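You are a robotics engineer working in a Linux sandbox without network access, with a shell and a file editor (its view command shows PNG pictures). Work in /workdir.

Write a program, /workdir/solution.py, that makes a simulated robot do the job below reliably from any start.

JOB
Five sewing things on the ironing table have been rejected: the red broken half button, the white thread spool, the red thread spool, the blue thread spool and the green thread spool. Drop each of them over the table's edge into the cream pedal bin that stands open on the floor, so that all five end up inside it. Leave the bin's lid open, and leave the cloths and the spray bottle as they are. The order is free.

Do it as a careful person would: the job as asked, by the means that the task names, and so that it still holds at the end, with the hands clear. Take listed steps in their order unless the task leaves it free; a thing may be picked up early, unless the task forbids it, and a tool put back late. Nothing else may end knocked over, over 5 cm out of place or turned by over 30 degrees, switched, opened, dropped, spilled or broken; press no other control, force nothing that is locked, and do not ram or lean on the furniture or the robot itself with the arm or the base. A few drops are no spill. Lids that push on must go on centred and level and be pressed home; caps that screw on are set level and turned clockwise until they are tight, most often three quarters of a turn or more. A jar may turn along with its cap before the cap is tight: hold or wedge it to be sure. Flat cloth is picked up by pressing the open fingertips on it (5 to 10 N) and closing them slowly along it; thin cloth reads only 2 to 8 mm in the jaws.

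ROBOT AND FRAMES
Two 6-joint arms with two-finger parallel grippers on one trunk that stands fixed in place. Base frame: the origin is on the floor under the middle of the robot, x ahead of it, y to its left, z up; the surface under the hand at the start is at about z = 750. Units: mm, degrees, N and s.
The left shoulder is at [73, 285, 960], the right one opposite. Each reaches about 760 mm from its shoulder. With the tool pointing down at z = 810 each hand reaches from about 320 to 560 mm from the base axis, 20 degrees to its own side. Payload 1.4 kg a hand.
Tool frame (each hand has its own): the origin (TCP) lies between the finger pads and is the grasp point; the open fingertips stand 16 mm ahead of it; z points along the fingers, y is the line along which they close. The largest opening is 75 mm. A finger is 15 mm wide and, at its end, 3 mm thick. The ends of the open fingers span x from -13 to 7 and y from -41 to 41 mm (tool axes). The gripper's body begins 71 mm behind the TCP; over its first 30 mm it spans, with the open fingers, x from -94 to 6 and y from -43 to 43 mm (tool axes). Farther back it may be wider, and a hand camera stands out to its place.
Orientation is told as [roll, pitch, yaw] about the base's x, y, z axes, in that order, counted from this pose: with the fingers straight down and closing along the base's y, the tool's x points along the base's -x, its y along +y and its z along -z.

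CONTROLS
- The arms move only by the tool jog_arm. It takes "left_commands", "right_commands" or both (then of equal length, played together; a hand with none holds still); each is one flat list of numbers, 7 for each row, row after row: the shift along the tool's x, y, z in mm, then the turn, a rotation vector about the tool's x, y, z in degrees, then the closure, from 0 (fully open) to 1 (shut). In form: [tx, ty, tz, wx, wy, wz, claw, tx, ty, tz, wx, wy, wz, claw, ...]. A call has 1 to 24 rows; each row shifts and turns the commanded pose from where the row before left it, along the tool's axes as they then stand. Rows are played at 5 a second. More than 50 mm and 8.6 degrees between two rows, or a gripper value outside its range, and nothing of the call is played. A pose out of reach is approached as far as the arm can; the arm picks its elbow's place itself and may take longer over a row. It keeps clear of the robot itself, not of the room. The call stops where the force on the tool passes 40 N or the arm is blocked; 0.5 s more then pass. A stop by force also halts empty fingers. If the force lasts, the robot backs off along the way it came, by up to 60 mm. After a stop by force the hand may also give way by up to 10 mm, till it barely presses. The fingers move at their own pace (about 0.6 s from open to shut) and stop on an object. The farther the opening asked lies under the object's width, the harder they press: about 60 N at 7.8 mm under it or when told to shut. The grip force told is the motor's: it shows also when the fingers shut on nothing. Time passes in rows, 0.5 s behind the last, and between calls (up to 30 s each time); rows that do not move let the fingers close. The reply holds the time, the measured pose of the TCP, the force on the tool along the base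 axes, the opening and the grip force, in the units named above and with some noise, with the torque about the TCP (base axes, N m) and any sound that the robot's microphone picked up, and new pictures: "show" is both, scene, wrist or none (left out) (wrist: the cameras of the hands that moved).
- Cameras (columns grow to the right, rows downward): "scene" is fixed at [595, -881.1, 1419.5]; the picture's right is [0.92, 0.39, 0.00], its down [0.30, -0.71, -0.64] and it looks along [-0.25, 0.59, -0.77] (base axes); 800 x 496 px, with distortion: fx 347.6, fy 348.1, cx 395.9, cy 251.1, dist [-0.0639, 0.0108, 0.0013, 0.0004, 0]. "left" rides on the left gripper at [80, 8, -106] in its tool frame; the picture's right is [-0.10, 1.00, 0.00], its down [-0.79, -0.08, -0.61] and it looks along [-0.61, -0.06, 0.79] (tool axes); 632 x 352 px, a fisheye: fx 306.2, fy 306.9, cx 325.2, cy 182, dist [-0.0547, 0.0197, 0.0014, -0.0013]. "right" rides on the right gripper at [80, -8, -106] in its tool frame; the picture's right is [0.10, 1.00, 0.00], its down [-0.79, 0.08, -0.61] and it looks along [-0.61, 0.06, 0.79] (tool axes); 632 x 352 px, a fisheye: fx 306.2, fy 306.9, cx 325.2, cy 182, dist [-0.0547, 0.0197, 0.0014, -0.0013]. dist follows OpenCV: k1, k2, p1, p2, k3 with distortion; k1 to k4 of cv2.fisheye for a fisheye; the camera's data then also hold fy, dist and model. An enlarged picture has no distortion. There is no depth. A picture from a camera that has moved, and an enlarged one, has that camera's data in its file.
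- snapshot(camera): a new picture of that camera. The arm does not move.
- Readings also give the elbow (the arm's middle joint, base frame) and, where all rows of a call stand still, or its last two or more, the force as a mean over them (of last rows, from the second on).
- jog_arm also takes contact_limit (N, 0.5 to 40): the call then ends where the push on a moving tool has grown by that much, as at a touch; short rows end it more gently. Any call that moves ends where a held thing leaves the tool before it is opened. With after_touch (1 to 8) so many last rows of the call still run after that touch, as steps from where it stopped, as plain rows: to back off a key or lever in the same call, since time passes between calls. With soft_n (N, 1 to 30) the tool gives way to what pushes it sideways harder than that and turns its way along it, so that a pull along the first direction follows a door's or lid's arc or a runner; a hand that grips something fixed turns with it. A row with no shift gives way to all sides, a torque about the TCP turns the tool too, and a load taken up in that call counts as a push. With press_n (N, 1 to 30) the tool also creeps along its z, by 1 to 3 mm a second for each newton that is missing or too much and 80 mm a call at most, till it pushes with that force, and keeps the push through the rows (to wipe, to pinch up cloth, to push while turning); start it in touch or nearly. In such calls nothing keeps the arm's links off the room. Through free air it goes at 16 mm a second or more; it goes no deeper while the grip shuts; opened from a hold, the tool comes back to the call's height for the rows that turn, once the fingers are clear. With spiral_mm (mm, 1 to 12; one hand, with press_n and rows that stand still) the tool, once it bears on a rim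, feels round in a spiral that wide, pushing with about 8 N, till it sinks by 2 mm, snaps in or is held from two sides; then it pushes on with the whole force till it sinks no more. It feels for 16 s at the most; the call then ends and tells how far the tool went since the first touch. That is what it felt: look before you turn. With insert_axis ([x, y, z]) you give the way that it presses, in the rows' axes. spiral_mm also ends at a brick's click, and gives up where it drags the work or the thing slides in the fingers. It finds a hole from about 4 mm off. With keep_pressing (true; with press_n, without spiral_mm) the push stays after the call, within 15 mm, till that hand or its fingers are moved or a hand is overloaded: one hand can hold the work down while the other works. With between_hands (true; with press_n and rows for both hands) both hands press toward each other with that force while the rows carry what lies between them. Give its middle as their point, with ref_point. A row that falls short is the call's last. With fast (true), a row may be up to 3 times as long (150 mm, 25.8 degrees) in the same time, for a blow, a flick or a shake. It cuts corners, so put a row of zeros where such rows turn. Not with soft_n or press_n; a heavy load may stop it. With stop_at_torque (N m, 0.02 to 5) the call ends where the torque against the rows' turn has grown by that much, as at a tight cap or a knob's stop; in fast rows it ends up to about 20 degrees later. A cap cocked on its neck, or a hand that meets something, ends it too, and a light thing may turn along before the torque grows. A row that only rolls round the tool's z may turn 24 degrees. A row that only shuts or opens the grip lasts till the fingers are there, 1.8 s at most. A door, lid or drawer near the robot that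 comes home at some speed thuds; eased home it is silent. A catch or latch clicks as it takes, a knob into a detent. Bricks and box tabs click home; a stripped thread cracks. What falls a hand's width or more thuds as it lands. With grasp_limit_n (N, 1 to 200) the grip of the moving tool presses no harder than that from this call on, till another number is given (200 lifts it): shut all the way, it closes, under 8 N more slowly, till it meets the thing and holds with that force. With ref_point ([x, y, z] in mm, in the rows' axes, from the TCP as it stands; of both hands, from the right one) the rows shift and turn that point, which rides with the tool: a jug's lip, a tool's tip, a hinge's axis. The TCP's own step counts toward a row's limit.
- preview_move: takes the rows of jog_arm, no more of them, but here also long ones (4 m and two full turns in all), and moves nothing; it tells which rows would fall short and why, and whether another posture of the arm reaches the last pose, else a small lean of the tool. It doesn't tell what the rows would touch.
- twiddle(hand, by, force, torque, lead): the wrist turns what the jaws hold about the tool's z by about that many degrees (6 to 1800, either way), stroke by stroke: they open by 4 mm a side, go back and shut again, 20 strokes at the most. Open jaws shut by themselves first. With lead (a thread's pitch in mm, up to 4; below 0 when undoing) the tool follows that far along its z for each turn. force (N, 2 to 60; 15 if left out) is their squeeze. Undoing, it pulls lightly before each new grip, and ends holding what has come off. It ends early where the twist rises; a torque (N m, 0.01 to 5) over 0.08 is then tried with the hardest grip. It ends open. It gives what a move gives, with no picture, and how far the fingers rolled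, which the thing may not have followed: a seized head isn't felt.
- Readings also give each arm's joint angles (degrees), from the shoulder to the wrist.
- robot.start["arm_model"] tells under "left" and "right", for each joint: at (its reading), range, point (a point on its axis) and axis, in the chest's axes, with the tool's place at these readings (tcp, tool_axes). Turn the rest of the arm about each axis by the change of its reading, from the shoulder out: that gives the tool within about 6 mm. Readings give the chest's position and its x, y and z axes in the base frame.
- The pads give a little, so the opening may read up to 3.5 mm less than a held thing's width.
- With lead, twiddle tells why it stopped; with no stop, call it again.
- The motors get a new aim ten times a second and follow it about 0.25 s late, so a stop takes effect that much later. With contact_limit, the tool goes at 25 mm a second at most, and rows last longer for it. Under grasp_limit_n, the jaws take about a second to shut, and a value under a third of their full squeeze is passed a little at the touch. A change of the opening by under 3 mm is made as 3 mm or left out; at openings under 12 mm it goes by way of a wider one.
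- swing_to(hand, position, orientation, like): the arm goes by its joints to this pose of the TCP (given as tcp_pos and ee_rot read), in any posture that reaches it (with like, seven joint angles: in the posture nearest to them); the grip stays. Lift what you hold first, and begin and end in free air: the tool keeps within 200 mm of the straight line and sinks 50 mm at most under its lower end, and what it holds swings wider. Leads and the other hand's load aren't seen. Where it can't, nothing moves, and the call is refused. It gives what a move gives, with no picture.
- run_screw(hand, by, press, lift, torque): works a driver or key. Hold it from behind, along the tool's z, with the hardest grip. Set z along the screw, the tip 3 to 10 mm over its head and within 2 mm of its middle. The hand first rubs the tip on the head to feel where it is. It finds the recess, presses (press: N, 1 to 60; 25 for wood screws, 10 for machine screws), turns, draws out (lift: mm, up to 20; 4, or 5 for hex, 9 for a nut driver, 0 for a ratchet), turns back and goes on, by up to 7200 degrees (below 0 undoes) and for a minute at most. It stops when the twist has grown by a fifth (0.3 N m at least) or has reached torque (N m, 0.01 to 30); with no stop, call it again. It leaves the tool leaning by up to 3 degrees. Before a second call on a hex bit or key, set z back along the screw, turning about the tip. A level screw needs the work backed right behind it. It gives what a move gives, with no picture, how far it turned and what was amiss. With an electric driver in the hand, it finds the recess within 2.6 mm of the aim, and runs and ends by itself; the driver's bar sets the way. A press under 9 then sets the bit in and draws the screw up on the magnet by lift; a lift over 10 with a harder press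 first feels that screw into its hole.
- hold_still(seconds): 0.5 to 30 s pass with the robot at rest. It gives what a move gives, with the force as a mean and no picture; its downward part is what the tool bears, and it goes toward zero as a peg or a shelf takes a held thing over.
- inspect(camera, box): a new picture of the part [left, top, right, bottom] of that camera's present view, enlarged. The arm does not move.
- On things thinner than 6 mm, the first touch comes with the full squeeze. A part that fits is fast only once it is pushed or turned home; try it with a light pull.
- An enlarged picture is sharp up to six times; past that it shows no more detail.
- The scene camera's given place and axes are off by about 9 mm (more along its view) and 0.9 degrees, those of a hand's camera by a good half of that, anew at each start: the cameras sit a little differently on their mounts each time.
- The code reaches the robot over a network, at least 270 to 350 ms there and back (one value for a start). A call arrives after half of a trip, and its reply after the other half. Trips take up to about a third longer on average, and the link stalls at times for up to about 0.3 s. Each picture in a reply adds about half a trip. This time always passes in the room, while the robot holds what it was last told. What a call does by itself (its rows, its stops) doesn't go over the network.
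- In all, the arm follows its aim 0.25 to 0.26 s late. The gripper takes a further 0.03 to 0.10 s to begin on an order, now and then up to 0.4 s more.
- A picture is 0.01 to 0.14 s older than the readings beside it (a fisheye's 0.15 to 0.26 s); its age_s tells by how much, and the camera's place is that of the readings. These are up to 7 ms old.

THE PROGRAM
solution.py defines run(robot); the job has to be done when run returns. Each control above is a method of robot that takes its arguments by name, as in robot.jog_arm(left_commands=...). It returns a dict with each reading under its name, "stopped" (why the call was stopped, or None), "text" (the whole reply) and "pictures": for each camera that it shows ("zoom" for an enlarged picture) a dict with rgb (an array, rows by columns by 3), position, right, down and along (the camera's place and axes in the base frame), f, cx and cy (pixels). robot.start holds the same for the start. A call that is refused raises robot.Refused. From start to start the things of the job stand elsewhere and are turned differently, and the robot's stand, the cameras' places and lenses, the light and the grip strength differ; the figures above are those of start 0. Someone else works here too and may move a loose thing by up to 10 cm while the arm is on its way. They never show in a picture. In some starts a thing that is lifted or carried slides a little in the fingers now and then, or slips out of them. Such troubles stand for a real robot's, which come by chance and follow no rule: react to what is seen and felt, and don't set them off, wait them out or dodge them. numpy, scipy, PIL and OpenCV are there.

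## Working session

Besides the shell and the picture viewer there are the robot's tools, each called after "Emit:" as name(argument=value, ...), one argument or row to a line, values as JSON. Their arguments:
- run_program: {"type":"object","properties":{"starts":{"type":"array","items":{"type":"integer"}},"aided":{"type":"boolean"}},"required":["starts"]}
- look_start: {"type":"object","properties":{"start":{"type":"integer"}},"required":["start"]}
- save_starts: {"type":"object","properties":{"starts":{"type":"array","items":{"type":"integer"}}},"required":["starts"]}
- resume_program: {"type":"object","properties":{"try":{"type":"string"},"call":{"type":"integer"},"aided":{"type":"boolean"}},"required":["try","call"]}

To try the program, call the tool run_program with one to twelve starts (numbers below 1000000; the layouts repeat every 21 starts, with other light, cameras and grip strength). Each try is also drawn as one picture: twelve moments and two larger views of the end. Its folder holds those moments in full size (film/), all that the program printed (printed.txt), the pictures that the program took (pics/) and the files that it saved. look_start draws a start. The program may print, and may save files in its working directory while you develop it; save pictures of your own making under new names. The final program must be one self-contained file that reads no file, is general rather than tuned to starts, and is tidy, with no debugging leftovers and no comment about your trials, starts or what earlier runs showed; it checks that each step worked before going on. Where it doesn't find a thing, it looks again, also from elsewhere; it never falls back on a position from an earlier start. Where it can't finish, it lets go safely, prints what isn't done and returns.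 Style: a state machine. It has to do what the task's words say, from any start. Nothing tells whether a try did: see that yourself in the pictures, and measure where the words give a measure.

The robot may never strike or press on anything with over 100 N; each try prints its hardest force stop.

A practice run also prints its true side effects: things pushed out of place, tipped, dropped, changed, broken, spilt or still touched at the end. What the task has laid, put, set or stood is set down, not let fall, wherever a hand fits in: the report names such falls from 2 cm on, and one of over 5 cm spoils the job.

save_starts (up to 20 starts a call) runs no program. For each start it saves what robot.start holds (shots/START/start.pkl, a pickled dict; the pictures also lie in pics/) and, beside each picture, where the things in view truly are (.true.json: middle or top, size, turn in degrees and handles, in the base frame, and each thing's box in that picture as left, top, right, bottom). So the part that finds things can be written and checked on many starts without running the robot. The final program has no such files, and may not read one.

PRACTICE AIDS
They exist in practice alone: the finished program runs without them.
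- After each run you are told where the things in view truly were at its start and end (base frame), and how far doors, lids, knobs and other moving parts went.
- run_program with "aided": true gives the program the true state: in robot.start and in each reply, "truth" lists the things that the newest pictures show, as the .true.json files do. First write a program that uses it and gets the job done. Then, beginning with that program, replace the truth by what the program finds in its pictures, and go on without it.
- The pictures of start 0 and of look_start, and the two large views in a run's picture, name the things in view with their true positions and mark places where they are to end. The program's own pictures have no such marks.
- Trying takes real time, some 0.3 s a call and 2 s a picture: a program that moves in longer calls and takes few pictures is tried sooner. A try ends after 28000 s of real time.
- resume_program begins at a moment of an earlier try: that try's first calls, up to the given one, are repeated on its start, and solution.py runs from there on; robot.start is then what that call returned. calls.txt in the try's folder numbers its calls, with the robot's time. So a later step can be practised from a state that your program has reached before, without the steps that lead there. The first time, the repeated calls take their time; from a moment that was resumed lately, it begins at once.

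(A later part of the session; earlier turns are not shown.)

Emit:
run_program(
  starts=[135,128,129,130,131,132,133,134,136,137,240],
)

```text
start 135: the program ran to its end; ended at 531 s after 198 calls; force stops 0; side effects: none; picture: runs/029_start135/film.png
truly, at the start (base frame, mm): thread spool middle [276.0, -393.0, 771.0], turned 129.0 degrees; pedal bin middle [260.0, -590.0, 172.0], turned 148.0 degrees; thread spool middle [421.0, -203.0, 771.0], turned -161.0 degrees; thread spool middle [299.0, -192.0, 771.0], turned 52.0 degrees; thread spool middle [232.0, -136.0, 771.0], turned 82.0 degrees; broken half button middle [265.0, -162.0, 752.0], turned 49.0 degrees; water spray bottle trigger middle [375.0, -467.0, 930.0], turned to -0.0 degrees (shut 0.0, open 20.0); water spray bottle middle [354.0, -445.0, 862.0], turned 135.0 degrees; yellow duster middle [435.0, -363.0, 753.0], its own corners [[438.0, -263.0, 753.0], [339.0, -357.0, 754.0], [430.0, -460.0, 753.0], [529.0, -365.0, 755.0]], 100% lying open; blue tray cloth middle [525.0, -473.0, 752.0], its own corners [[544.0, -359.0, 751.0], [535.0, -368.0, 752.0], [543.0, -368.0, 753.0], [548.0, -372.0, 753.0]], 26% lying open
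truly, at the end (base frame, mm): thread spool middle [336.0, -568.0, 38.0], turned -111.0 degrees; pedal bin middle [260.0, -590.0, 172.0], turned 148.0 degrees; thread spool middle [323.0, -635.0, 38.0], turned 11.0 degrees; thread spool middle [321.0, -672.0, 45.0], turned 98.0 degrees; thread spool middle [282.0, -631.0, 38.0], turned 31.0 degrees; broken half button middle [283.0, -601.0, 26.0], turned -4.0 degrees; water spray bottle trigger middle [375.0, -467.0, 930.0], turned to -0.0 degrees (shut 0.0, open 20.0); water spray bottle middle [354.0, -445.0, 862.0], turned 135.0 degrees; yellow duster middle [435.0, -363.0, 753.0], its own corners [[438.0, -263.0, 753.0], [339.0, -357.0, 754.0], [430.0, -460.0, 753.0], [529.0, -365.0, 755.0]], 100% lying open; blue tray cloth middle [525.0, -473.0, 752.0], its own corners [[544.0, -359.0, 751.0], [535.0, -368.0, 752.0], [543.0, -368.0, 753.0], [548.0, -372.0, 753.0]], 26% lying open
truly, parts that move: water spray bottle trigger turns from 0 (shut) to 20 (open) degrees: -0 at the start, -0 to -0 on the way, -0 at the end; pedal bin lid turns from 0 (shut) to 94 (open) degrees: 94 at the start, 94 to 94 on the way, 94 at the end; pedal turns from 0 (shut) to 6 (open) degrees: -0 at the start, -0 to -0 on the way, -0 at the end
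The blue thread spool is in the bin.
The red thread spool is in the bin.
The white thread spool is in the bin.
approach: the thing is not where it was seen
straddle_spool: the green thread spool is not between the fingers
straddle_spool: the green thread spool is not between the fingers
The green thread spool is in the bin.
The red half button is in the bin.
All five things are in the bin.

start 128: the program ran to its end; ended at 417 s after 153 calls; force stops 0; side effects: none; picture: runs/029_start128/film.png
truly, at the start (base frame, mm): thread spool middle [325.0, -269.0, 771.0], turned 156.0 degrees; pedal bin middle [281.0, -623.0, 172.0], turned -98.0 degrees; thread spool middle [390.0, -308.0, 771.0], turned 68.0 degrees; thread spool middle [399.0, -61.0, 771.0], turned 56.0 degrees; thread spool middle [267.0, -330.0, 771.0], turned 100.0 degrees; broken half button middle [395.0, -165.0, 752.0], turned -47.0 degrees; water spray bottle middle [424.0, -445.0, 862.0], turned 135.0 degrees; water spray bottle trigger middle [446.0, -467.0, 930.0], turned to -0.0 degrees (shut 0.0, open 20.0); yellow duster middle [505.0, -363.0, 753.0], its own corners [[509.0, -263.0, 753.0], [409.0, -358.0, 754.0], [500.0, -460.0, 753.0], [600.0, -365.0, 755.0]], 100% lying open; blue tray cloth middle [596.0, -474.0, 752.0], its own corners [[615.0, -359.0, 751.0], [606.0, -368.0, 752.0], [613.0, -368.0, 753.0], [619.0, -372.0, 753.0]], 26% lying open
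truly, at the end (base frame, mm): thread spool middle [286.0, -722.0, 38.0], turned 93.0 degrees; pedal bin middle [281.0, -623.0, 172.0], turned -98.0 degrees; thread spool middle [285.0, -678.0, 38.0], turned 29.0 degrees; thread spool middle [337.0, -695.0, 38.0], turned -164.0 degrees; thread spool middle [324.0, -545.0, 38.0], turned 152.0 degrees; broken half button middle [274.0, -626.0, 26.0], turned -160.0 degrees; water spray bottle trigger middle [446.0, -467.0, 930.0], turned to -0.0 degrees (shut 0.0, open 20.0); water spray bottle middle [424.0, -445.0, 862.0], turned 135.0 degrees; yellow duster middle [505.0, -363.0, 753.0], its own corners [[509.0, -263.0, 753.0], [409.0, -358.0, 754.0], [500.0, -460.0, 753.0], [600.0, -365.0, 755.0]], 100% lying open
truly, parts that move: water spray bottle trigger turns from 0 (shut) to 20 (open) degrees: -0 at the start, -0 to -0 on the way, -0 at the end; pedal bin lid turns from 0 (shut) to 94 (open) degrees: 94 at the start, 94 to 94 on the way, 94 at the end; pedal turns from 0 (shut) to 6 (open) degrees: -0 at the start, -0 to -0 on the way, -0 at the end
The blue thread spool is in the bin.
The white thread spool is in the bin.
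The green thread spool is in the bin.
straddle_spool: the red thread spool is not between the fingers
The red thread spool is in the bin.
The red half button is in the bin.
All five things are in the bin.

start 129: the program ran to its end; ended at 392 s after 152 calls; force stops 0; side effects: none; picture: runs/029_start129/film.png
truly, at the start (base frame, mm): thread spool middle [245.0, -110.0, 771.0], turned -55.0 degrees; pedal bin middle [296.0, -477.0, 172.0], turned -81.0 degrees; thread spool middle [467.0, -114.0, 771.0], turned 95.0 degrees; thread spool middle [311.0, -71.0, 771.0], turned 28.0 degrees; thread spool middle [317.0, -197.0, 771.0], turned -73.0 degrees; broken half button middle [282.0, -16.0, 752.0], turned -79.0 degrees; water spray bottle trigger middle [411.0, -361.0, 930.0], turned to -0.0 degrees (shut 0.0, open 20.0); water spray bottle middle [389.0, -339.0, 862.0], turned 135.0 degrees; yellow duster middle [470.0, -257.0, 753.0], its own corners [[473.0, -157.0, 753.0], [374.0, -251.0, 754.0], [465.0, -354.0, 753.0], [565.0, -259.0, 755.0]], 100% lying open; blue tray cloth middle [560.0, -367.0, 752.0], its own corners [[579.0, -253.0, 751.0], [571.0, -262.0, 752.0], [578.0, -262.0, 753.0], [583.0, -266.0, 753.0]], 26% lying open
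truly, at the end (base frame, mm): thread spool middle [357.0, -536.0, 38.0], turned -120.0 degrees; pedal bin middle [296.0, -477.0, 172.0], turned -81.0 degrees; thread spool middle [323.0, -393.0, 38.0], turned -17.0 degrees; thread spool middle [352.0, -411.0, 38.0], turned -73.0 degrees; thread spool middle [368.0, -441.0, 38.0], turned -78.0 degrees; broken half button middle [279.0, -489.0, 26.0], turned -169.0 degrees; water spray bottle trigger middle [411.0, -361.0, 930.0], turned to -0.0 degrees (shut 0.0, open 20.0); water spray bottle middle [389.0, -339.0, 862.0], turned 135.0 degrees; yellow duster middle [470.0, -257.0, 753.0], its own corners [[473.0, -157.0, 753.0], [374.0, -251.0, 754.0], [465.0, -354.0, 753.0], [565.0, -259.0, 755.0]], 100% lying open; blue tray cloth middle [560.0, -367.0, 752.0], its own corners [[579.0, -253.0, 751.0], [571.0, -262.0, 752.0], [578.0, -262.0, 753.0], [583.0, -266.0, 753.0]], 26% lying open
truly, parts that move: water spray bottle trigger turns from 0 (shut) to 20 (open) degrees: -0 at the start, -0 to -0 on the way, -0 at the end; pedal bin lid turns from 0 (shut) to 94 (open) degrees: 94 at the start, 94 to 94 on the way, 94 at the end; pedal turns from 0 (shut) to 6 (open) degrees: -0 at the start, -0 to -0 on the way, -0 at the end
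The blue thread spool is in the bin.
The white thread spool is in the bin.
The red thread spool is in the bin.
The green thread spool is in the bin.
The red half button is in the bin.
All five things are in the bin.

start 130: the program ran to its end; ended at 376 s after 154 calls; force stops 0; side effects: none; picture: runs/029_start130/film.png
truly, at the start (base frame, mm): thread spool middle [449.0, -289.0, 771.0], turned -48.0 degrees; pedal bin middle [368.0, -523.0, 172.0], turned -140.0 degrees; thread spool middle [421.0, -240.0, 771.0], turned 58.0 degrees; thread spool middle [397.0, -126.0, 771.0], turned -10.0 degrees; thread spool middle [504.0, -162.0, 771.0], turned 179.0 degrees; broken half button middle [495.0, -109.0, 752.0], turned -40.0 degrees; water spray bottle trigger middle [481.0, -432.0, 930.0], turned to -0.0 degrees (shut 0.0, open 20.0); water spray bottle middle [460.0, -410.0, 862.0], turned 135.0 degrees; yellow duster middle [541.0, -328.0, 753.0], its own corners [[544.0, -227.0, 753.0], [445.0, -322.0, 754.0], [536.0, -425.0, 753.0], [636.0, -330.0, 755.0]], 100% lying open
truly, at the end (base frame, mm): thread spool middle [356.0, -532.0, 38.0], turned -115.0 degrees; pedal bin middle [368.0, -523.0, 172.0], turned -140.0 degrees; thread spool middle [304.0, -554.0, 38.0], turned 42.0 degrees; thread spool middle [406.0, -579.0, 38.0], turned -128.0 degrees; thread spool middle [431.0, -449.0, 38.0], turned 62.0 degrees; broken half button middle [351.0, -426.0, 26.0], turned 89.0 degrees; water spray bottle trigger middle [481.0, -432.0, 930.0], turned to -0.0 degrees (shut 0.0, open 20.0); water spray bottle middle [460.0, -410.0, 862.0], turned 135.0 degrees; yellow duster middle [541.0, -328.0, 753.0], its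 own corners [[544.0, -227.0, 753.0], [445.0, -322.0, 754.0], [536.0, -425.0, 753.0], [636.0, -330.0, 755.0]], 100% lying open
truly, parts that move: water spray bottle trigger turns from 0 (shut) to 20 (open) degrees: -0 at the start, -0 to -0 on the way, -0 at the end; pedal bin lid turns from 0 (shut) to 94 (open) degrees: 94 at the start, 94 to 94 on the way, 94 at the end; pedal turns from 0 (shut) to 6 (open) degrees: -0 at the start, -0 to -0 on the way, -0 at the end
The blue thread spool is in the bin.
The green thread spool is in the bin.
The red thread spool is in the bin.
The white thread spool is in the bin.
The red half button is in the bin.
All five things are in the bin.

start 131: the program ran to its end; ended at 411 s after 148 calls; force stops 0; side effects: none; picture: runs/029_start131/film.png
truly, at the start (base frame, mm): thread spool middle [426.0, -229.0, 771.0], turned -120.0 degrees; pedal bin middle [281.0, -614.0, 172.0], turned 43.0 degrees; thread spool middle [496.0, -91.0, 771.0], turned -144.0 degrees; thread spool middle [278.0, -148.0, 771.0], turned -159.0 degrees; thread spool middle [296.0, -276.0, 771.0], turned -103.0 degrees; broken half button middle [409.0, -18.0, 752.0], turned 112.0 degrees; water spray bottle trigger middle [411.0, -432.0, 930.0], turned to -0.0 degrees (shut 0.0, open 20.0); water spray bottle middle [389.0, -410.0, 862.0], turned 135.0 degrees; yellow duster middle [470.0, -328.0, 753.0], its own corners [[473.0, -227.0, 753.0], [374.0, -322.0, 754.0], [465.0, -425.0, 753.0], [565.0, -330.0, 755.0]], 100% lying open; blue tray cloth middle [560.0, -438.0, 752.0], its own corners [[579.0, -324.0, 751.0], [571.0, -332.0, 752.0], [578.0, -333.0, 753.0], [583.0, -337.0, 753.0]], 26% lying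 open
truly, at the end (base frame, mm): thread spool middle [230.0, -700.0, 38.0], turned 59.0 degrees; pedal bin middle [281.0, -614.0, 172.0], turned 43.0 degrees; thread spool middle [206.0, -656.0, 38.0], turned -75.0 degrees; thread spool middle [293.0, -702.0, 38.0], turned 155.0 degrees; thread spool middle [241.0, -653.0, 38.0], turned 178.0 degrees; broken half button middle [269.0, -626.0, 26.0], turned 110.0 degrees; water spray bottle trigger middle [411.0, -432.0, 930.0], turned to -0.0 degrees (shut 0.0, open 20.0); water spray bottle middle [389.0, -410.0, 862.0], turned 135.0 degrees; yellow duster middle [470.0, -328.0, 753.0], its own corners [[473.0, -227.0, 753.0], [374.0, -322.0, 754.0], [465.0, -425.0, 753.0], [565.0, -330.0, 755.0]], 100% lying open; blue tray cloth middle [560.0, -438.0, 752.0], its own corners [[579.0, -324.0, 751.0], [571.0, -332.0, 752.0], [578.0, -333.0, 753.0], [583.0, -337.0, 753.0]], 26% lying open
truly, parts that move: water spray bottle trigger turns from 0 (shut) to 20 (open) degrees: -0 at the start, -0 to -0 on the way, -0 at the end; pedal bin lid turns from 0 (shut) to 94 (open) degrees: 94 at the start, 94 to 94 on the way, 94 at the end; pedal turns from 0 (shut) to 6 (open) degrees: -0 at the start, -0 to -0 on the way, -0 at the end
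The red thread spool is in the bin.
The blue thread spool is in the bin.
The white thread spool is in the bin.
The green thread spool is in the bin.
The red half button is in the bin.
All five things are in the bin.

start 132: the program ran to its end; ended at 444 s after 182 calls; force stops 0; side effects: none; picture: runs/029_start132/film.png
truly, at the start (base frame, mm): thread spool middle [438.0, -289.0, 771.0], turned 17.0 degrees; pedal bin middle [282.0, -612.0, 172.0], turned 143.0 degrees; thread spool middle [576.0, -145.0, 771.0], turned -17.0 degrees; thread spool middle [477.0, -52.0, 771.0], turned 31.0 degrees; thread spool middle [513.0, -111.0, 771.0], turned 11.0 degrees; broken half button middle [413.0, -40.0, 752.0], turned -170.0 degrees; water spray bottle middle [424.0, -445.0, 862.0], turned 135.0 degrees; water spray bottle trigger middle [446.0, -467.0, 930.0], turned to -0.0 degrees (shut 0.0, open 20.0); yellow duster middle [505.0, -363.0, 753.0], its own corners [[509.0, -263.0, 753.0], [409.0, -358.0, 754.0], [500.0, -460.0, 753.0], [600.0, -365.0, 755.0]], 100% lying open; blue tray cloth middle [596.0, -474.0, 752.0], its own corners [[615.0, -359.0, 751.0], [606.0, -368.0, 752.0], [613.0, -368.0, 753.0], [619.0, -372.0, 753.0]], 26% lying open
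truly, at the end (base frame, mm): thread spool middle [229.0, -687.0, 38.0], turned 50.0 degrees; pedal bin middle [282.0, -612.0, 172.0], turned 143.0 degrees; thread spool middle [293.0, -639.0, 45.0], turned -89.0 degrees; thread spool middle [288.0, -697.0, 38.0], turned 7.0 degrees; thread spool middle [363.0, -671.0, 45.0], turned 165.0 degrees; broken half button middle [327.0, -708.0, 26.0], turned -4.0 degrees; water spray bottle trigger middle [446.0, -467.0, 930.0], turned to -0.0 degrees (shut 0.0, open 20.0); water spray bottle middle [424.0, -445.0, 862.0], turned 135.0 degrees; yellow duster middle [505.0, -363.0, 753.0], its own corners [[509.0, -263.0, 753.0], [409.0, -358.0, 754.0], [500.0, -460.0, 753.0], [600.0, -365.0, 755.0]], 100% lying open
truly, parts that move: water spray bottle trigger turns from 0 (shut) to 20 (open) degrees: -0 at the start, -0 to -0 on the way, -0 at the end; pedal bin lid turns from 0 (shut) to 94 (open) degrees: 94 at the start, 94 to 94 on the way, 94 at the end; pedal turns from 0 (shut) to 6 (open) degrees: -0 at the start, -0 to -0 on the way, -0 at the end
The blue thread spool is in the bin.
The green thread spool is in the bin.
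The red thread spool is in the bin.
approach: the thing is not where it was seen
The white thread spool is in the bin.
The red half button is in the bin.
All five things are in the bin.

start 133: the program ran to its end; ended at 434 s after 155 calls; force stops 0; side effects: none; picture: runs/029_start133/film.png
truly, at the start (base frame, mm): thread spool middle [317.0, -337.0, 771.0], turned 63.0 degrees; pedal bin middle [277.0, -669.0, 172.0], turned 58.0 degrees; thread spool middle [341.0, -262.0, 771.0], turned 74.0 degrees; thread spool middle [305.0, -156.0, 771.0], turned -75.0 degrees; thread spool middle [327.0, -391.0, 771.0], turned -133.0 degrees; broken half button middle [329.0, -94.0, 752.0], turned 45.0 degrees; water spray bottle trigger middle [411.0, -503.0, 930.0], turned to -0.0 degrees (shut 0.0, open 20.0); water spray bottle middle [389.0, -481.0, 862.0], turned 135.0 degrees; yellow duster middle [470.0, -399.0, 753.0], its own corners [[473.0, -298.0, 753.0], [374.0, -393.0, 754.0], [465.0, -496.0, 753.0], [565.0, -401.0, 755.0]], 100% lying open; blue tray cloth middle [560.0, -509.0, 752.0], its own corners [[579.0, -394.0, 751.0], [571.0, -403.0, 752.0], [578.0, -403.0, 753.0], [583.0, -407.0, 753.0]], 26% lying open; handkerchief middle [672.0, -284.0, 751.0], its own corners [[676.0, -103.0, 751.0], [502.0, -265.0, 752.0], [664.0, -446.0, 752.0], [838.0, -285.0, 751.0]], 100% lying open
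truly, at the end (base frame, mm): thread spool middle [369.0, -661.0, 38.0], turned 88.0 degrees; pedal bin middle [277.0, -669.0, 172.0], turned 58.0 degrees; thread spool middle [266.0, -712.0, 38.0], turned -22.0 degrees; thread spool middle [296.0, -759.0, 38.0], turned -176.0 degrees; thread spool middle [285.0, -680.0, 45.0], turned 55.0 degrees; broken half button middle [271.0, -656.0, 26.0], turned 112.0 degrees; water spray bottle trigger middle [411.0, -503.0, 930.0], turned to -0.0 degrees (shut 0.0, open 20.0); water spray bottle middle [389.0, -481.0, 862.0], turned 135.0 degrees; yellow duster middle [470.0, -399.0, 753.0], its own corners [[473.0, -298.0, 753.0], [374.0, -393.0, 754.0], [465.0, -496.0, 753.0], [565.0, -401.0, 755.0]], 100% lying open; blue tray cloth middle [560.0, -509.0, 752.0], its own corners [[579.0, -394.0, 751.0], [571.0, -403.0, 752.0], [578.0, -403.0, 753.0], [583.0, -407.0, 753.0]], 26% lying open
truly, parts that move: water spray bottle trigger turns from 0 (shut) to 20 (open) degrees: -0 at the start, -0 to -0 on the way, -0 at the end; pedal bin lid turns from 0 (shut) to 94 (open) degrees: 94 at the start, 94 to 94 on the way, 94 at the end; pedal turns from 0 (shut) to 6 (open) degrees: -0 at the start, -0 to -0 on the way, -0 at the end
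The blue thread spool is in the bin.
The red thread spool is in the bin.
The white thread spool is in the bin.
The green thread spool is in the bin.
The red half button is in the bin.
All five things are in the bin.

start 134: the program ran to its end; ended at 421 s after 153 calls; force stops 0; side effects: none; picture: runs/029_start134/film.png
truly, at the start (base frame, mm): thread spool middle [346.0, -232.0, 771.0], turned -24.0 degrees; pedal bin middle [296.0, -607.0, 172.0], turned 35.0 degrees; thread spool middle [514.0, -118.0, 771.0], turned 90.0 degrees; thread spool middle [228.0, -206.0, 771.0], turned -41.0 degrees; thread spool middle [293.0, -194.0, 771.0], turned 137.0 degrees; broken half button middle [396.0, -151.0, 752.0], turned -93.0 degrees; water spray bottle trigger middle [411.0, -432.0, 930.0], turned to -0.0 degrees (shut 0.0, open 20.0); water spray bottle middle [389.0, -410.0, 862.0], turned 135.0 degrees; yellow duster middle [470.0, -328.0, 753.0], its own corners [[473.0, -227.0, 753.0], [374.0, -322.0, 754.0], [465.0, -425.0, 753.0], [565.0, -330.0, 755.0]], 100% lying open; blue tray cloth middle [560.0, -438.0, 752.0], its own corners [[579.0, -324.0, 751.0], [571.0, -332.0, 752.0], [578.0, -333.0, 753.0], [583.0, -337.0, 753.0]], 26% lying open
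truly, at the end (base frame, mm): thread spool middle [354.0, -595.0, 38.0], turned -57.0 degrees; pedal bin middle [296.0, -607.0, 172.0], turned 35.0 degrees; thread spool middle [396.0, -618.0, 45.0], turned 88.0 degrees; thread spool middle [348.0, -562.0, 38.0], turned -63.0 degrees; thread spool middle [386.0, -602.0, 38.0], turned 133.0 degrees; broken half button middle [292.0, -612.0, 26.0], turned -78.0 degrees; water spray bottle trigger middle [411.0, -432.0, 930.0], turned to -0.0 degrees (shut 0.0, open 20.0); water spray bottle middle [389.0, -410.0, 862.0], turned 135.0 degrees; yellow duster middle [470.0, -328.0, 753.0], its own corners [[473.0, -227.0, 753.0], [374.0, -322.0, 754.0], [465.0, -425.0, 753.0], [565.0, -330.0, 755.0]], 100% lying open; blue tray cloth middle [560.0, -438.0, 752.0], its own corners [[579.0, -324.0, 751.0], [571.0, -332.0, 752.0], [578.0, -333.0, 753.0], [583.0, -337.0, 753.0]], 26% lying open
truly, parts that move: water spray bottle trigger turns from 0 (shut) to 20 (open) degrees: -0 at the start, -0 to -0 on the way, -0 at the end; pedal bin lid turns from 0 (shut) to 94 (open) degrees: 94 at the start, 94 to 94 on the way, 94 at the end; pedal turns from 0 (shut) to 6 (open) degrees: -0 at the start, -0 to -0 on the way, -0 at the end
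The red thread spool is in the bin.
The white thread spool is in the bin.
The green thread spool is in the bin.
approach: the thing is not where it was seen
The blue thread spool is in the bin.
The red half button is in the bin.
All five things are in the bin.

start 136: the program ran to its end; ended at 420 s after 167 calls; force stops 0; side effects: none; picture: runs/029_start136/film.png
truly, at the start (base frame, mm): thread spool middle [283.0, -255.0, 771.0], turned 115.0 degrees; pedal bin middle [278.0, -585.0, 172.0], turned -55.0 degrees; thread spool middle [479.0, -56.0, 771.0], turned 7.0 degrees; thread spool middle [292.0, -70.0, 771.0], turned -66.0 degrees; thread spool middle [263.0, -126.0, 771.0], turned -101.0 degrees; broken half button middle [361.0, -57.0, 752.0], turned 58.0 degrees; water spray bottle trigger middle [411.0, -432.0, 930.0], turned to -0.0 degrees (shut 0.0, open 20.0); water spray bottle middle [389.0, -410.0, 862.0], turned 135.0 degrees; yellow duster middle [470.0, -328.0, 753.0], its own corners [[474.0, -227.0, 753.0], [374.0, -322.0, 754.0], [465.0, -425.0, 753.0], [565.0, -330.0, 755.0]], 100% lying open; blue tray cloth middle [560.0, -438.0, 752.0], its own corners [[579.0, -324.0, 751.0], [571.0, -332.0, 752.0], [578.0, -333.0, 753.0], [583.0, -337.0, 753.0]], 26% lying open
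truly, at the end (base frame, mm): thread spool middle [319.0, -585.0, 38.0], turned 47.0 degrees; pedal bin middle [278.0, -585.0, 172.0], turned -55.0 degrees; thread spool middle [299.0, -512.0, 45.0], turned 78.0 degrees; thread spool middle [363.0, -642.0, 45.0], turned -48.0 degrees; thread spool middle [312.0, -644.0, 38.0], turned -131.0 degrees; broken half button middle [226.0, -652.0, 26.0], turned -21.0 degrees; water spray bottle trigger middle [411.0, -432.0, 930.0], turned to -0.0 degrees (shut 0.0, open 20.0); water spray bottle middle [389.0, -410.0, 862.0], turned 135.0 degrees; yellow duster middle [470.0, -328.0, 753.0], its own corners [[474.0, -227.0, 753.0], [374.0, -322.0, 754.0], [465.0, -425.0, 753.0], [565.0, -330.0, 755.0]], 100% lying open; blue tray cloth middle [560.0, -438.0, 752.0], its own corners [[579.0, -324.0, 751.0], [571.0, -332.0, 752.0], [578.0, -333.0, 753.0], [583.0, -337.0, 753.0]], 26% lying open
truly, parts that move: water spray bottle trigger turns from 0 (shut) to 20 (open) degrees: -0 at the start, -0 to -0 on the way, -0 at the end; pedal bin lid turns from 0 (shut) to 94 (open) degrees: 94 at the start, 94 to 94 on the way, 94 at the end; pedal turns from 0 (shut) to 6 (open) degrees: -0 at the start, -0 to -0 on the way, -0 at the end
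The red thread spool is in the bin.
The blue thread spool is in the bin.
The green thread spool is in the bin.
The white thread spool is in the bin.
The red half button is in the bin.
All five things are in the bin.

start 137: the program ran to its end; ended at 390 s after 147 calls; force stops 0; side effects: none; picture: runs/029_start137/film.png
truly, at the start (base frame, mm): thread spool middle [337.0, -282.0, 771.0], turned 166.0 degrees; pedal bin middle [276.0, -540.0, 172.0], turned 70.0 degrees; thread spool middle [375.0, -190.0, 771.0], turned -62.0 degrees; thread spool middle [265.0, -293.0, 771.0], turned -45.0 degrees; thread spool middle [221.0, -230.0, 771.0], turned -170.0 degrees; broken half button middle [248.0, -154.0, 752.0], turned 27.0 degrees; water spray bottle trigger middle [411.0, -432.0, 930.0], turned to -0.0 degrees (shut 0.0, open 20.0); water spray bottle middle [389.0, -410.0, 862.0], turned 135.0 degrees; yellow duster middle [470.0, -328.0, 753.0], its own corners [[473.0, -227.0, 753.0], [374.0, -322.0, 754.0], [465.0, -425.0, 753.0], [565.0, -330.0, 755.0]], 100% lying open; blue tray cloth middle [560.0, -438.0, 752.0], its own corners [[579.0, -324.0, 751.0], [571.0, -332.0, 752.0], [578.0, -333.0, 753.0], [583.0, -337.0, 753.0]], 26% lying open
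truly, at the end (base frame, mm): thread spool middle [320.0, -555.0, 38.0], turned 0.0 degrees; pedal bin middle [276.0, -540.0, 172.0], turned 70.0 degrees; thread spool middle [275.0, -544.0, 45.0], turned -161.0 degrees; thread spool middle [364.0, -546.0, 38.0], turned 137.0 degrees; thread spool middle [307.0, -627.0, 38.0], turned 15.0 degrees; broken half button middle [355.0, -585.0, 26.0], turned -39.0 degrees; water spray bottle trigger middle [411.0, -432.0, 930.0], turned to -0.0 degrees (shut 0.0, open 20.0); water spray bottle middle [389.0, -410.0, 862.0], turned 135.0 degrees; yellow duster middle [470.0, -328.0, 753.0], its own corners [[473.0, -227.0, 753.0], [374.0, -322.0, 754.0], [465.0, -425.0, 753.0], [565.0, -330.0, 755.0]], 100% lying open; blue tray cloth middle [560.0, -438.0, 752.0], its own corners [[579.0, -324.0, 751.0], [571.0, -332.0, 752.0], [578.0, -333.0, 753.0], [583.0, -337.0, 753.0]], 26% lying open
truly, parts that move: water spray bottle trigger turns from 0 (shut) to 20 (open) degrees: -0 at the start, -0 to -0 on the way, -0 at the end; pedal bin lid turns from 0 (shut) to 94 (open) degrees: 94 at the start, 94 to 94 on the way, 94 at the end; pedal turns from 0 (shut) to 6 (open) degrees: -0 at the start, -0 to -0 on the way, -0 at the end
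The white thread spool is in the bin.
The red thread spool is in the bin.
The blue thread spool is in the bin.
The green thread spool is in the bin.
The red half button is in the bin.
All five things are in the bin.

start 240: the simulator could not run this start; take another
```

```bash
cd /workdir/runs/029_start135; ls pics | grep -c png; ls pics | grep png | tr '\n' ' '; echo; awk '{printf "%s:%s:%s ", $1,$2,substr($4,1,4)}' calls.txt | cut -c1100-2700
```

```text
75
000_left.png 000_right.png 000_scene.png 005_right.png 008_right.png 010_right.png 013_right.png 015_right.png 018_right.png 021_right.png 024_right.png 027_right.png 030_right.png 033_right.png 043_right.png 046_right.png 048_right.png 057_right.png 060_right.png 062_right.png 065_right.png 069_right.png 071_right.png 082_right.png 084_right.png 087_right.png 094_right.png 097_right.png 099_right.png 102_right.png 104_right.png 113_right.png 116_right.png 118_right.png 125_right.png 127_right.png 129_right.png 132_right.png 135_right.png 138_right.png 140_right.png 142_right.png 145_right.png 149_right.png 152_right.png 154_right.png 156_right.png 159_right.png 163_right.png 165_right.png 168_right.png 170_right.png 172_right.png 176_right.png 185_right.png 187_right.png 189_right.png 196_right.png 197_zoom.png 198_zoom.png 199_zoom.png 200_zoom.png 202_right.png 203_zoom.png 205_right.png 206_zoom.png 209_right.png 210_zoom.png 213_right.png 214_zoom.png 217_right.png 218_zoom.png 227_right.png 229_right.png 231_right.png 
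3:222.2:jog_ 84:223.6:hold 85:225.9:jog_ 86:233.6:jog_ 87:237.0:jog_ 88:237.3:snap 89:240.2:jog_ 90:240.6:snap 91:243.1:jog_ 92:243.4:snap 93:245.7:jog_ 94:246.9:jog_ 95:248.8:hold 96:252.6:jog_ 97:260.8:jog_ 98:261.1:snap 99:267.6:jog_ 100:267.9:snap 101:274.1:jog_ 102:274.4:snap 103:281.4:jog_ 104:281.8:snap 105:285.9:jog_ 106:292.9:jog_ 107:293.2:snap 108:298.9:jog_ 109:299.2:snap 110:304.4:jog_ 111:304.9:snap 112:310.5:jog_ 113:310.8:snap 114:317.4:jog_ 115:317.8:snap 116:319.1:jog_ 117:321.4:jog_ 118:329.4:jog_ 119:329.7:snap 120:336.8:jog_ 121:337.2:snap 122:343.4:jog_ 123:343.8:snap 124:350.0:jog_ 125:350.4:snap 126:357.3:jog_ 127:357.6:snap 128:358.9:jog_ 129:361.1:jog_ 130:368.6:jog_ 131:369.0:snap 132:375.9:jog_ 133:376.3:snap 134:382.6:jog_ 135:382.9:snap 136:389.0:jog_ 137:389.3:snap 138:396.1:jog_ 139:396.4:snap 140:398.1:jog_ 141:399.6:jog_ 142:399.9:snap 143:404.2:jog_ 144:405.5:hold 145:407.1:jog_ 146:408.4:hold 147:410.6:jog_ 148:419.1:jog_ 149:423.1:jog_ 150:423.4:snap 151:426.3:jog_ 152:426.6:snap 153:429.0:jog_ 154:429.3:snap 155:431.6:jog_ 156:432.8:jog_ 157:434.6:hold 158:438.1:jog_ 159:445.8:jog_ 160:446.1:snap 161:450.6:insp 162:451.7:insp 163:452.8:insp 164:453.9:insp 165:457.2:jog_ 166:457.5:snap 167:461.5:insp 168:465.3:jog_ 169:465.6:snap 170:470.0:insp 171:472.6:jog_ 172:472.9:snap 173:477.5:insp 174:480.5:jog_ 175:483.1:jog_ 176:483.5:snap 177:484.0:insp 178:487.7:jog_ 179:490.3:jog_ 180:490.7:snap 181:491.1:insp 182:494.1:jog_ 183:495.4:hold 184:497.0:jog_ 185:498.3:hold 186:500.7:jog_ 187:508.8:jog_ 188:512.6:jog_ 189:513.0:snap 190:515.8:jog_
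```

View /workdir/runs/029_start135/film.png

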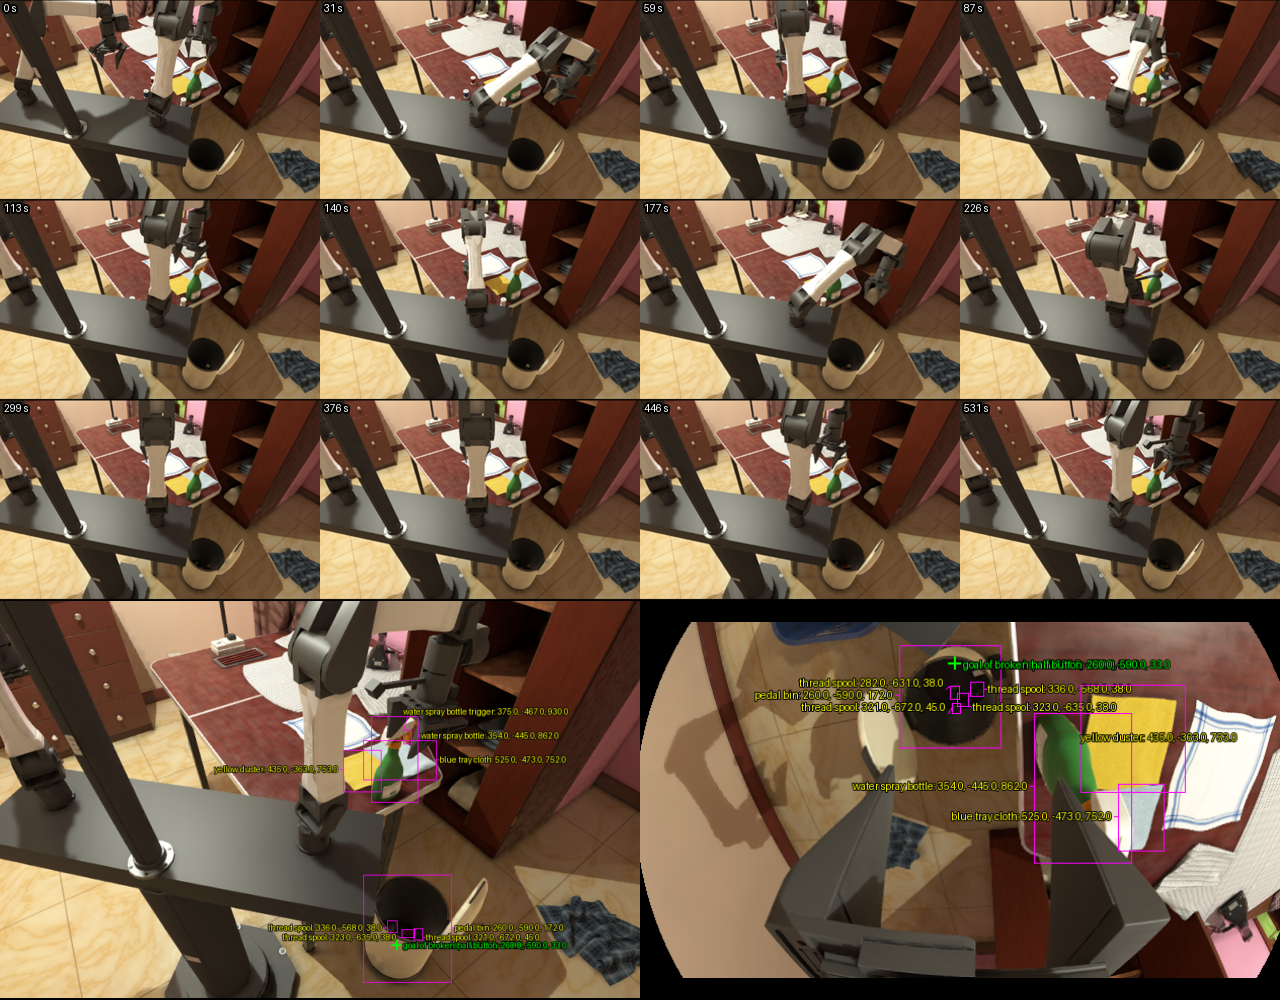

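```bash
cd /workdir/runs/029_start135/pics; python - <<'E'
import cv2,numpy as np
ims=[]
for n in (129,132,140,142,145,156,159,170,172,176):
    im=cv2.imread(f'{n:03d}_right.png')[40:300,190:450].copy(); cv2.putText(im,str(n),(3,16),0,0.6,(0,255,255),2); ims.append(im)
cv2.imwrite('/workdir/view/r135.png',np.vstack([np.hstack(ims[:5]),np.hstack(ims[5:])]))
E
cat 145_right.json | head -c 700
```

```text
{"position": [134.6, -193.8, 898.8], "right": [-0.3262, 0.9453, -0.0098], "down": [0.8245, 0.2895, 0.4863], "along": [0.4625, 0.1505, -0.8737], "f": 306.2, "cx": 325.2, "cy": 182.0, "fy": 306.9, "dist": [-0.0547, 0.0197, 0.0014, -0.0013], "model": "fisheye", "age_s": 0.19}
```

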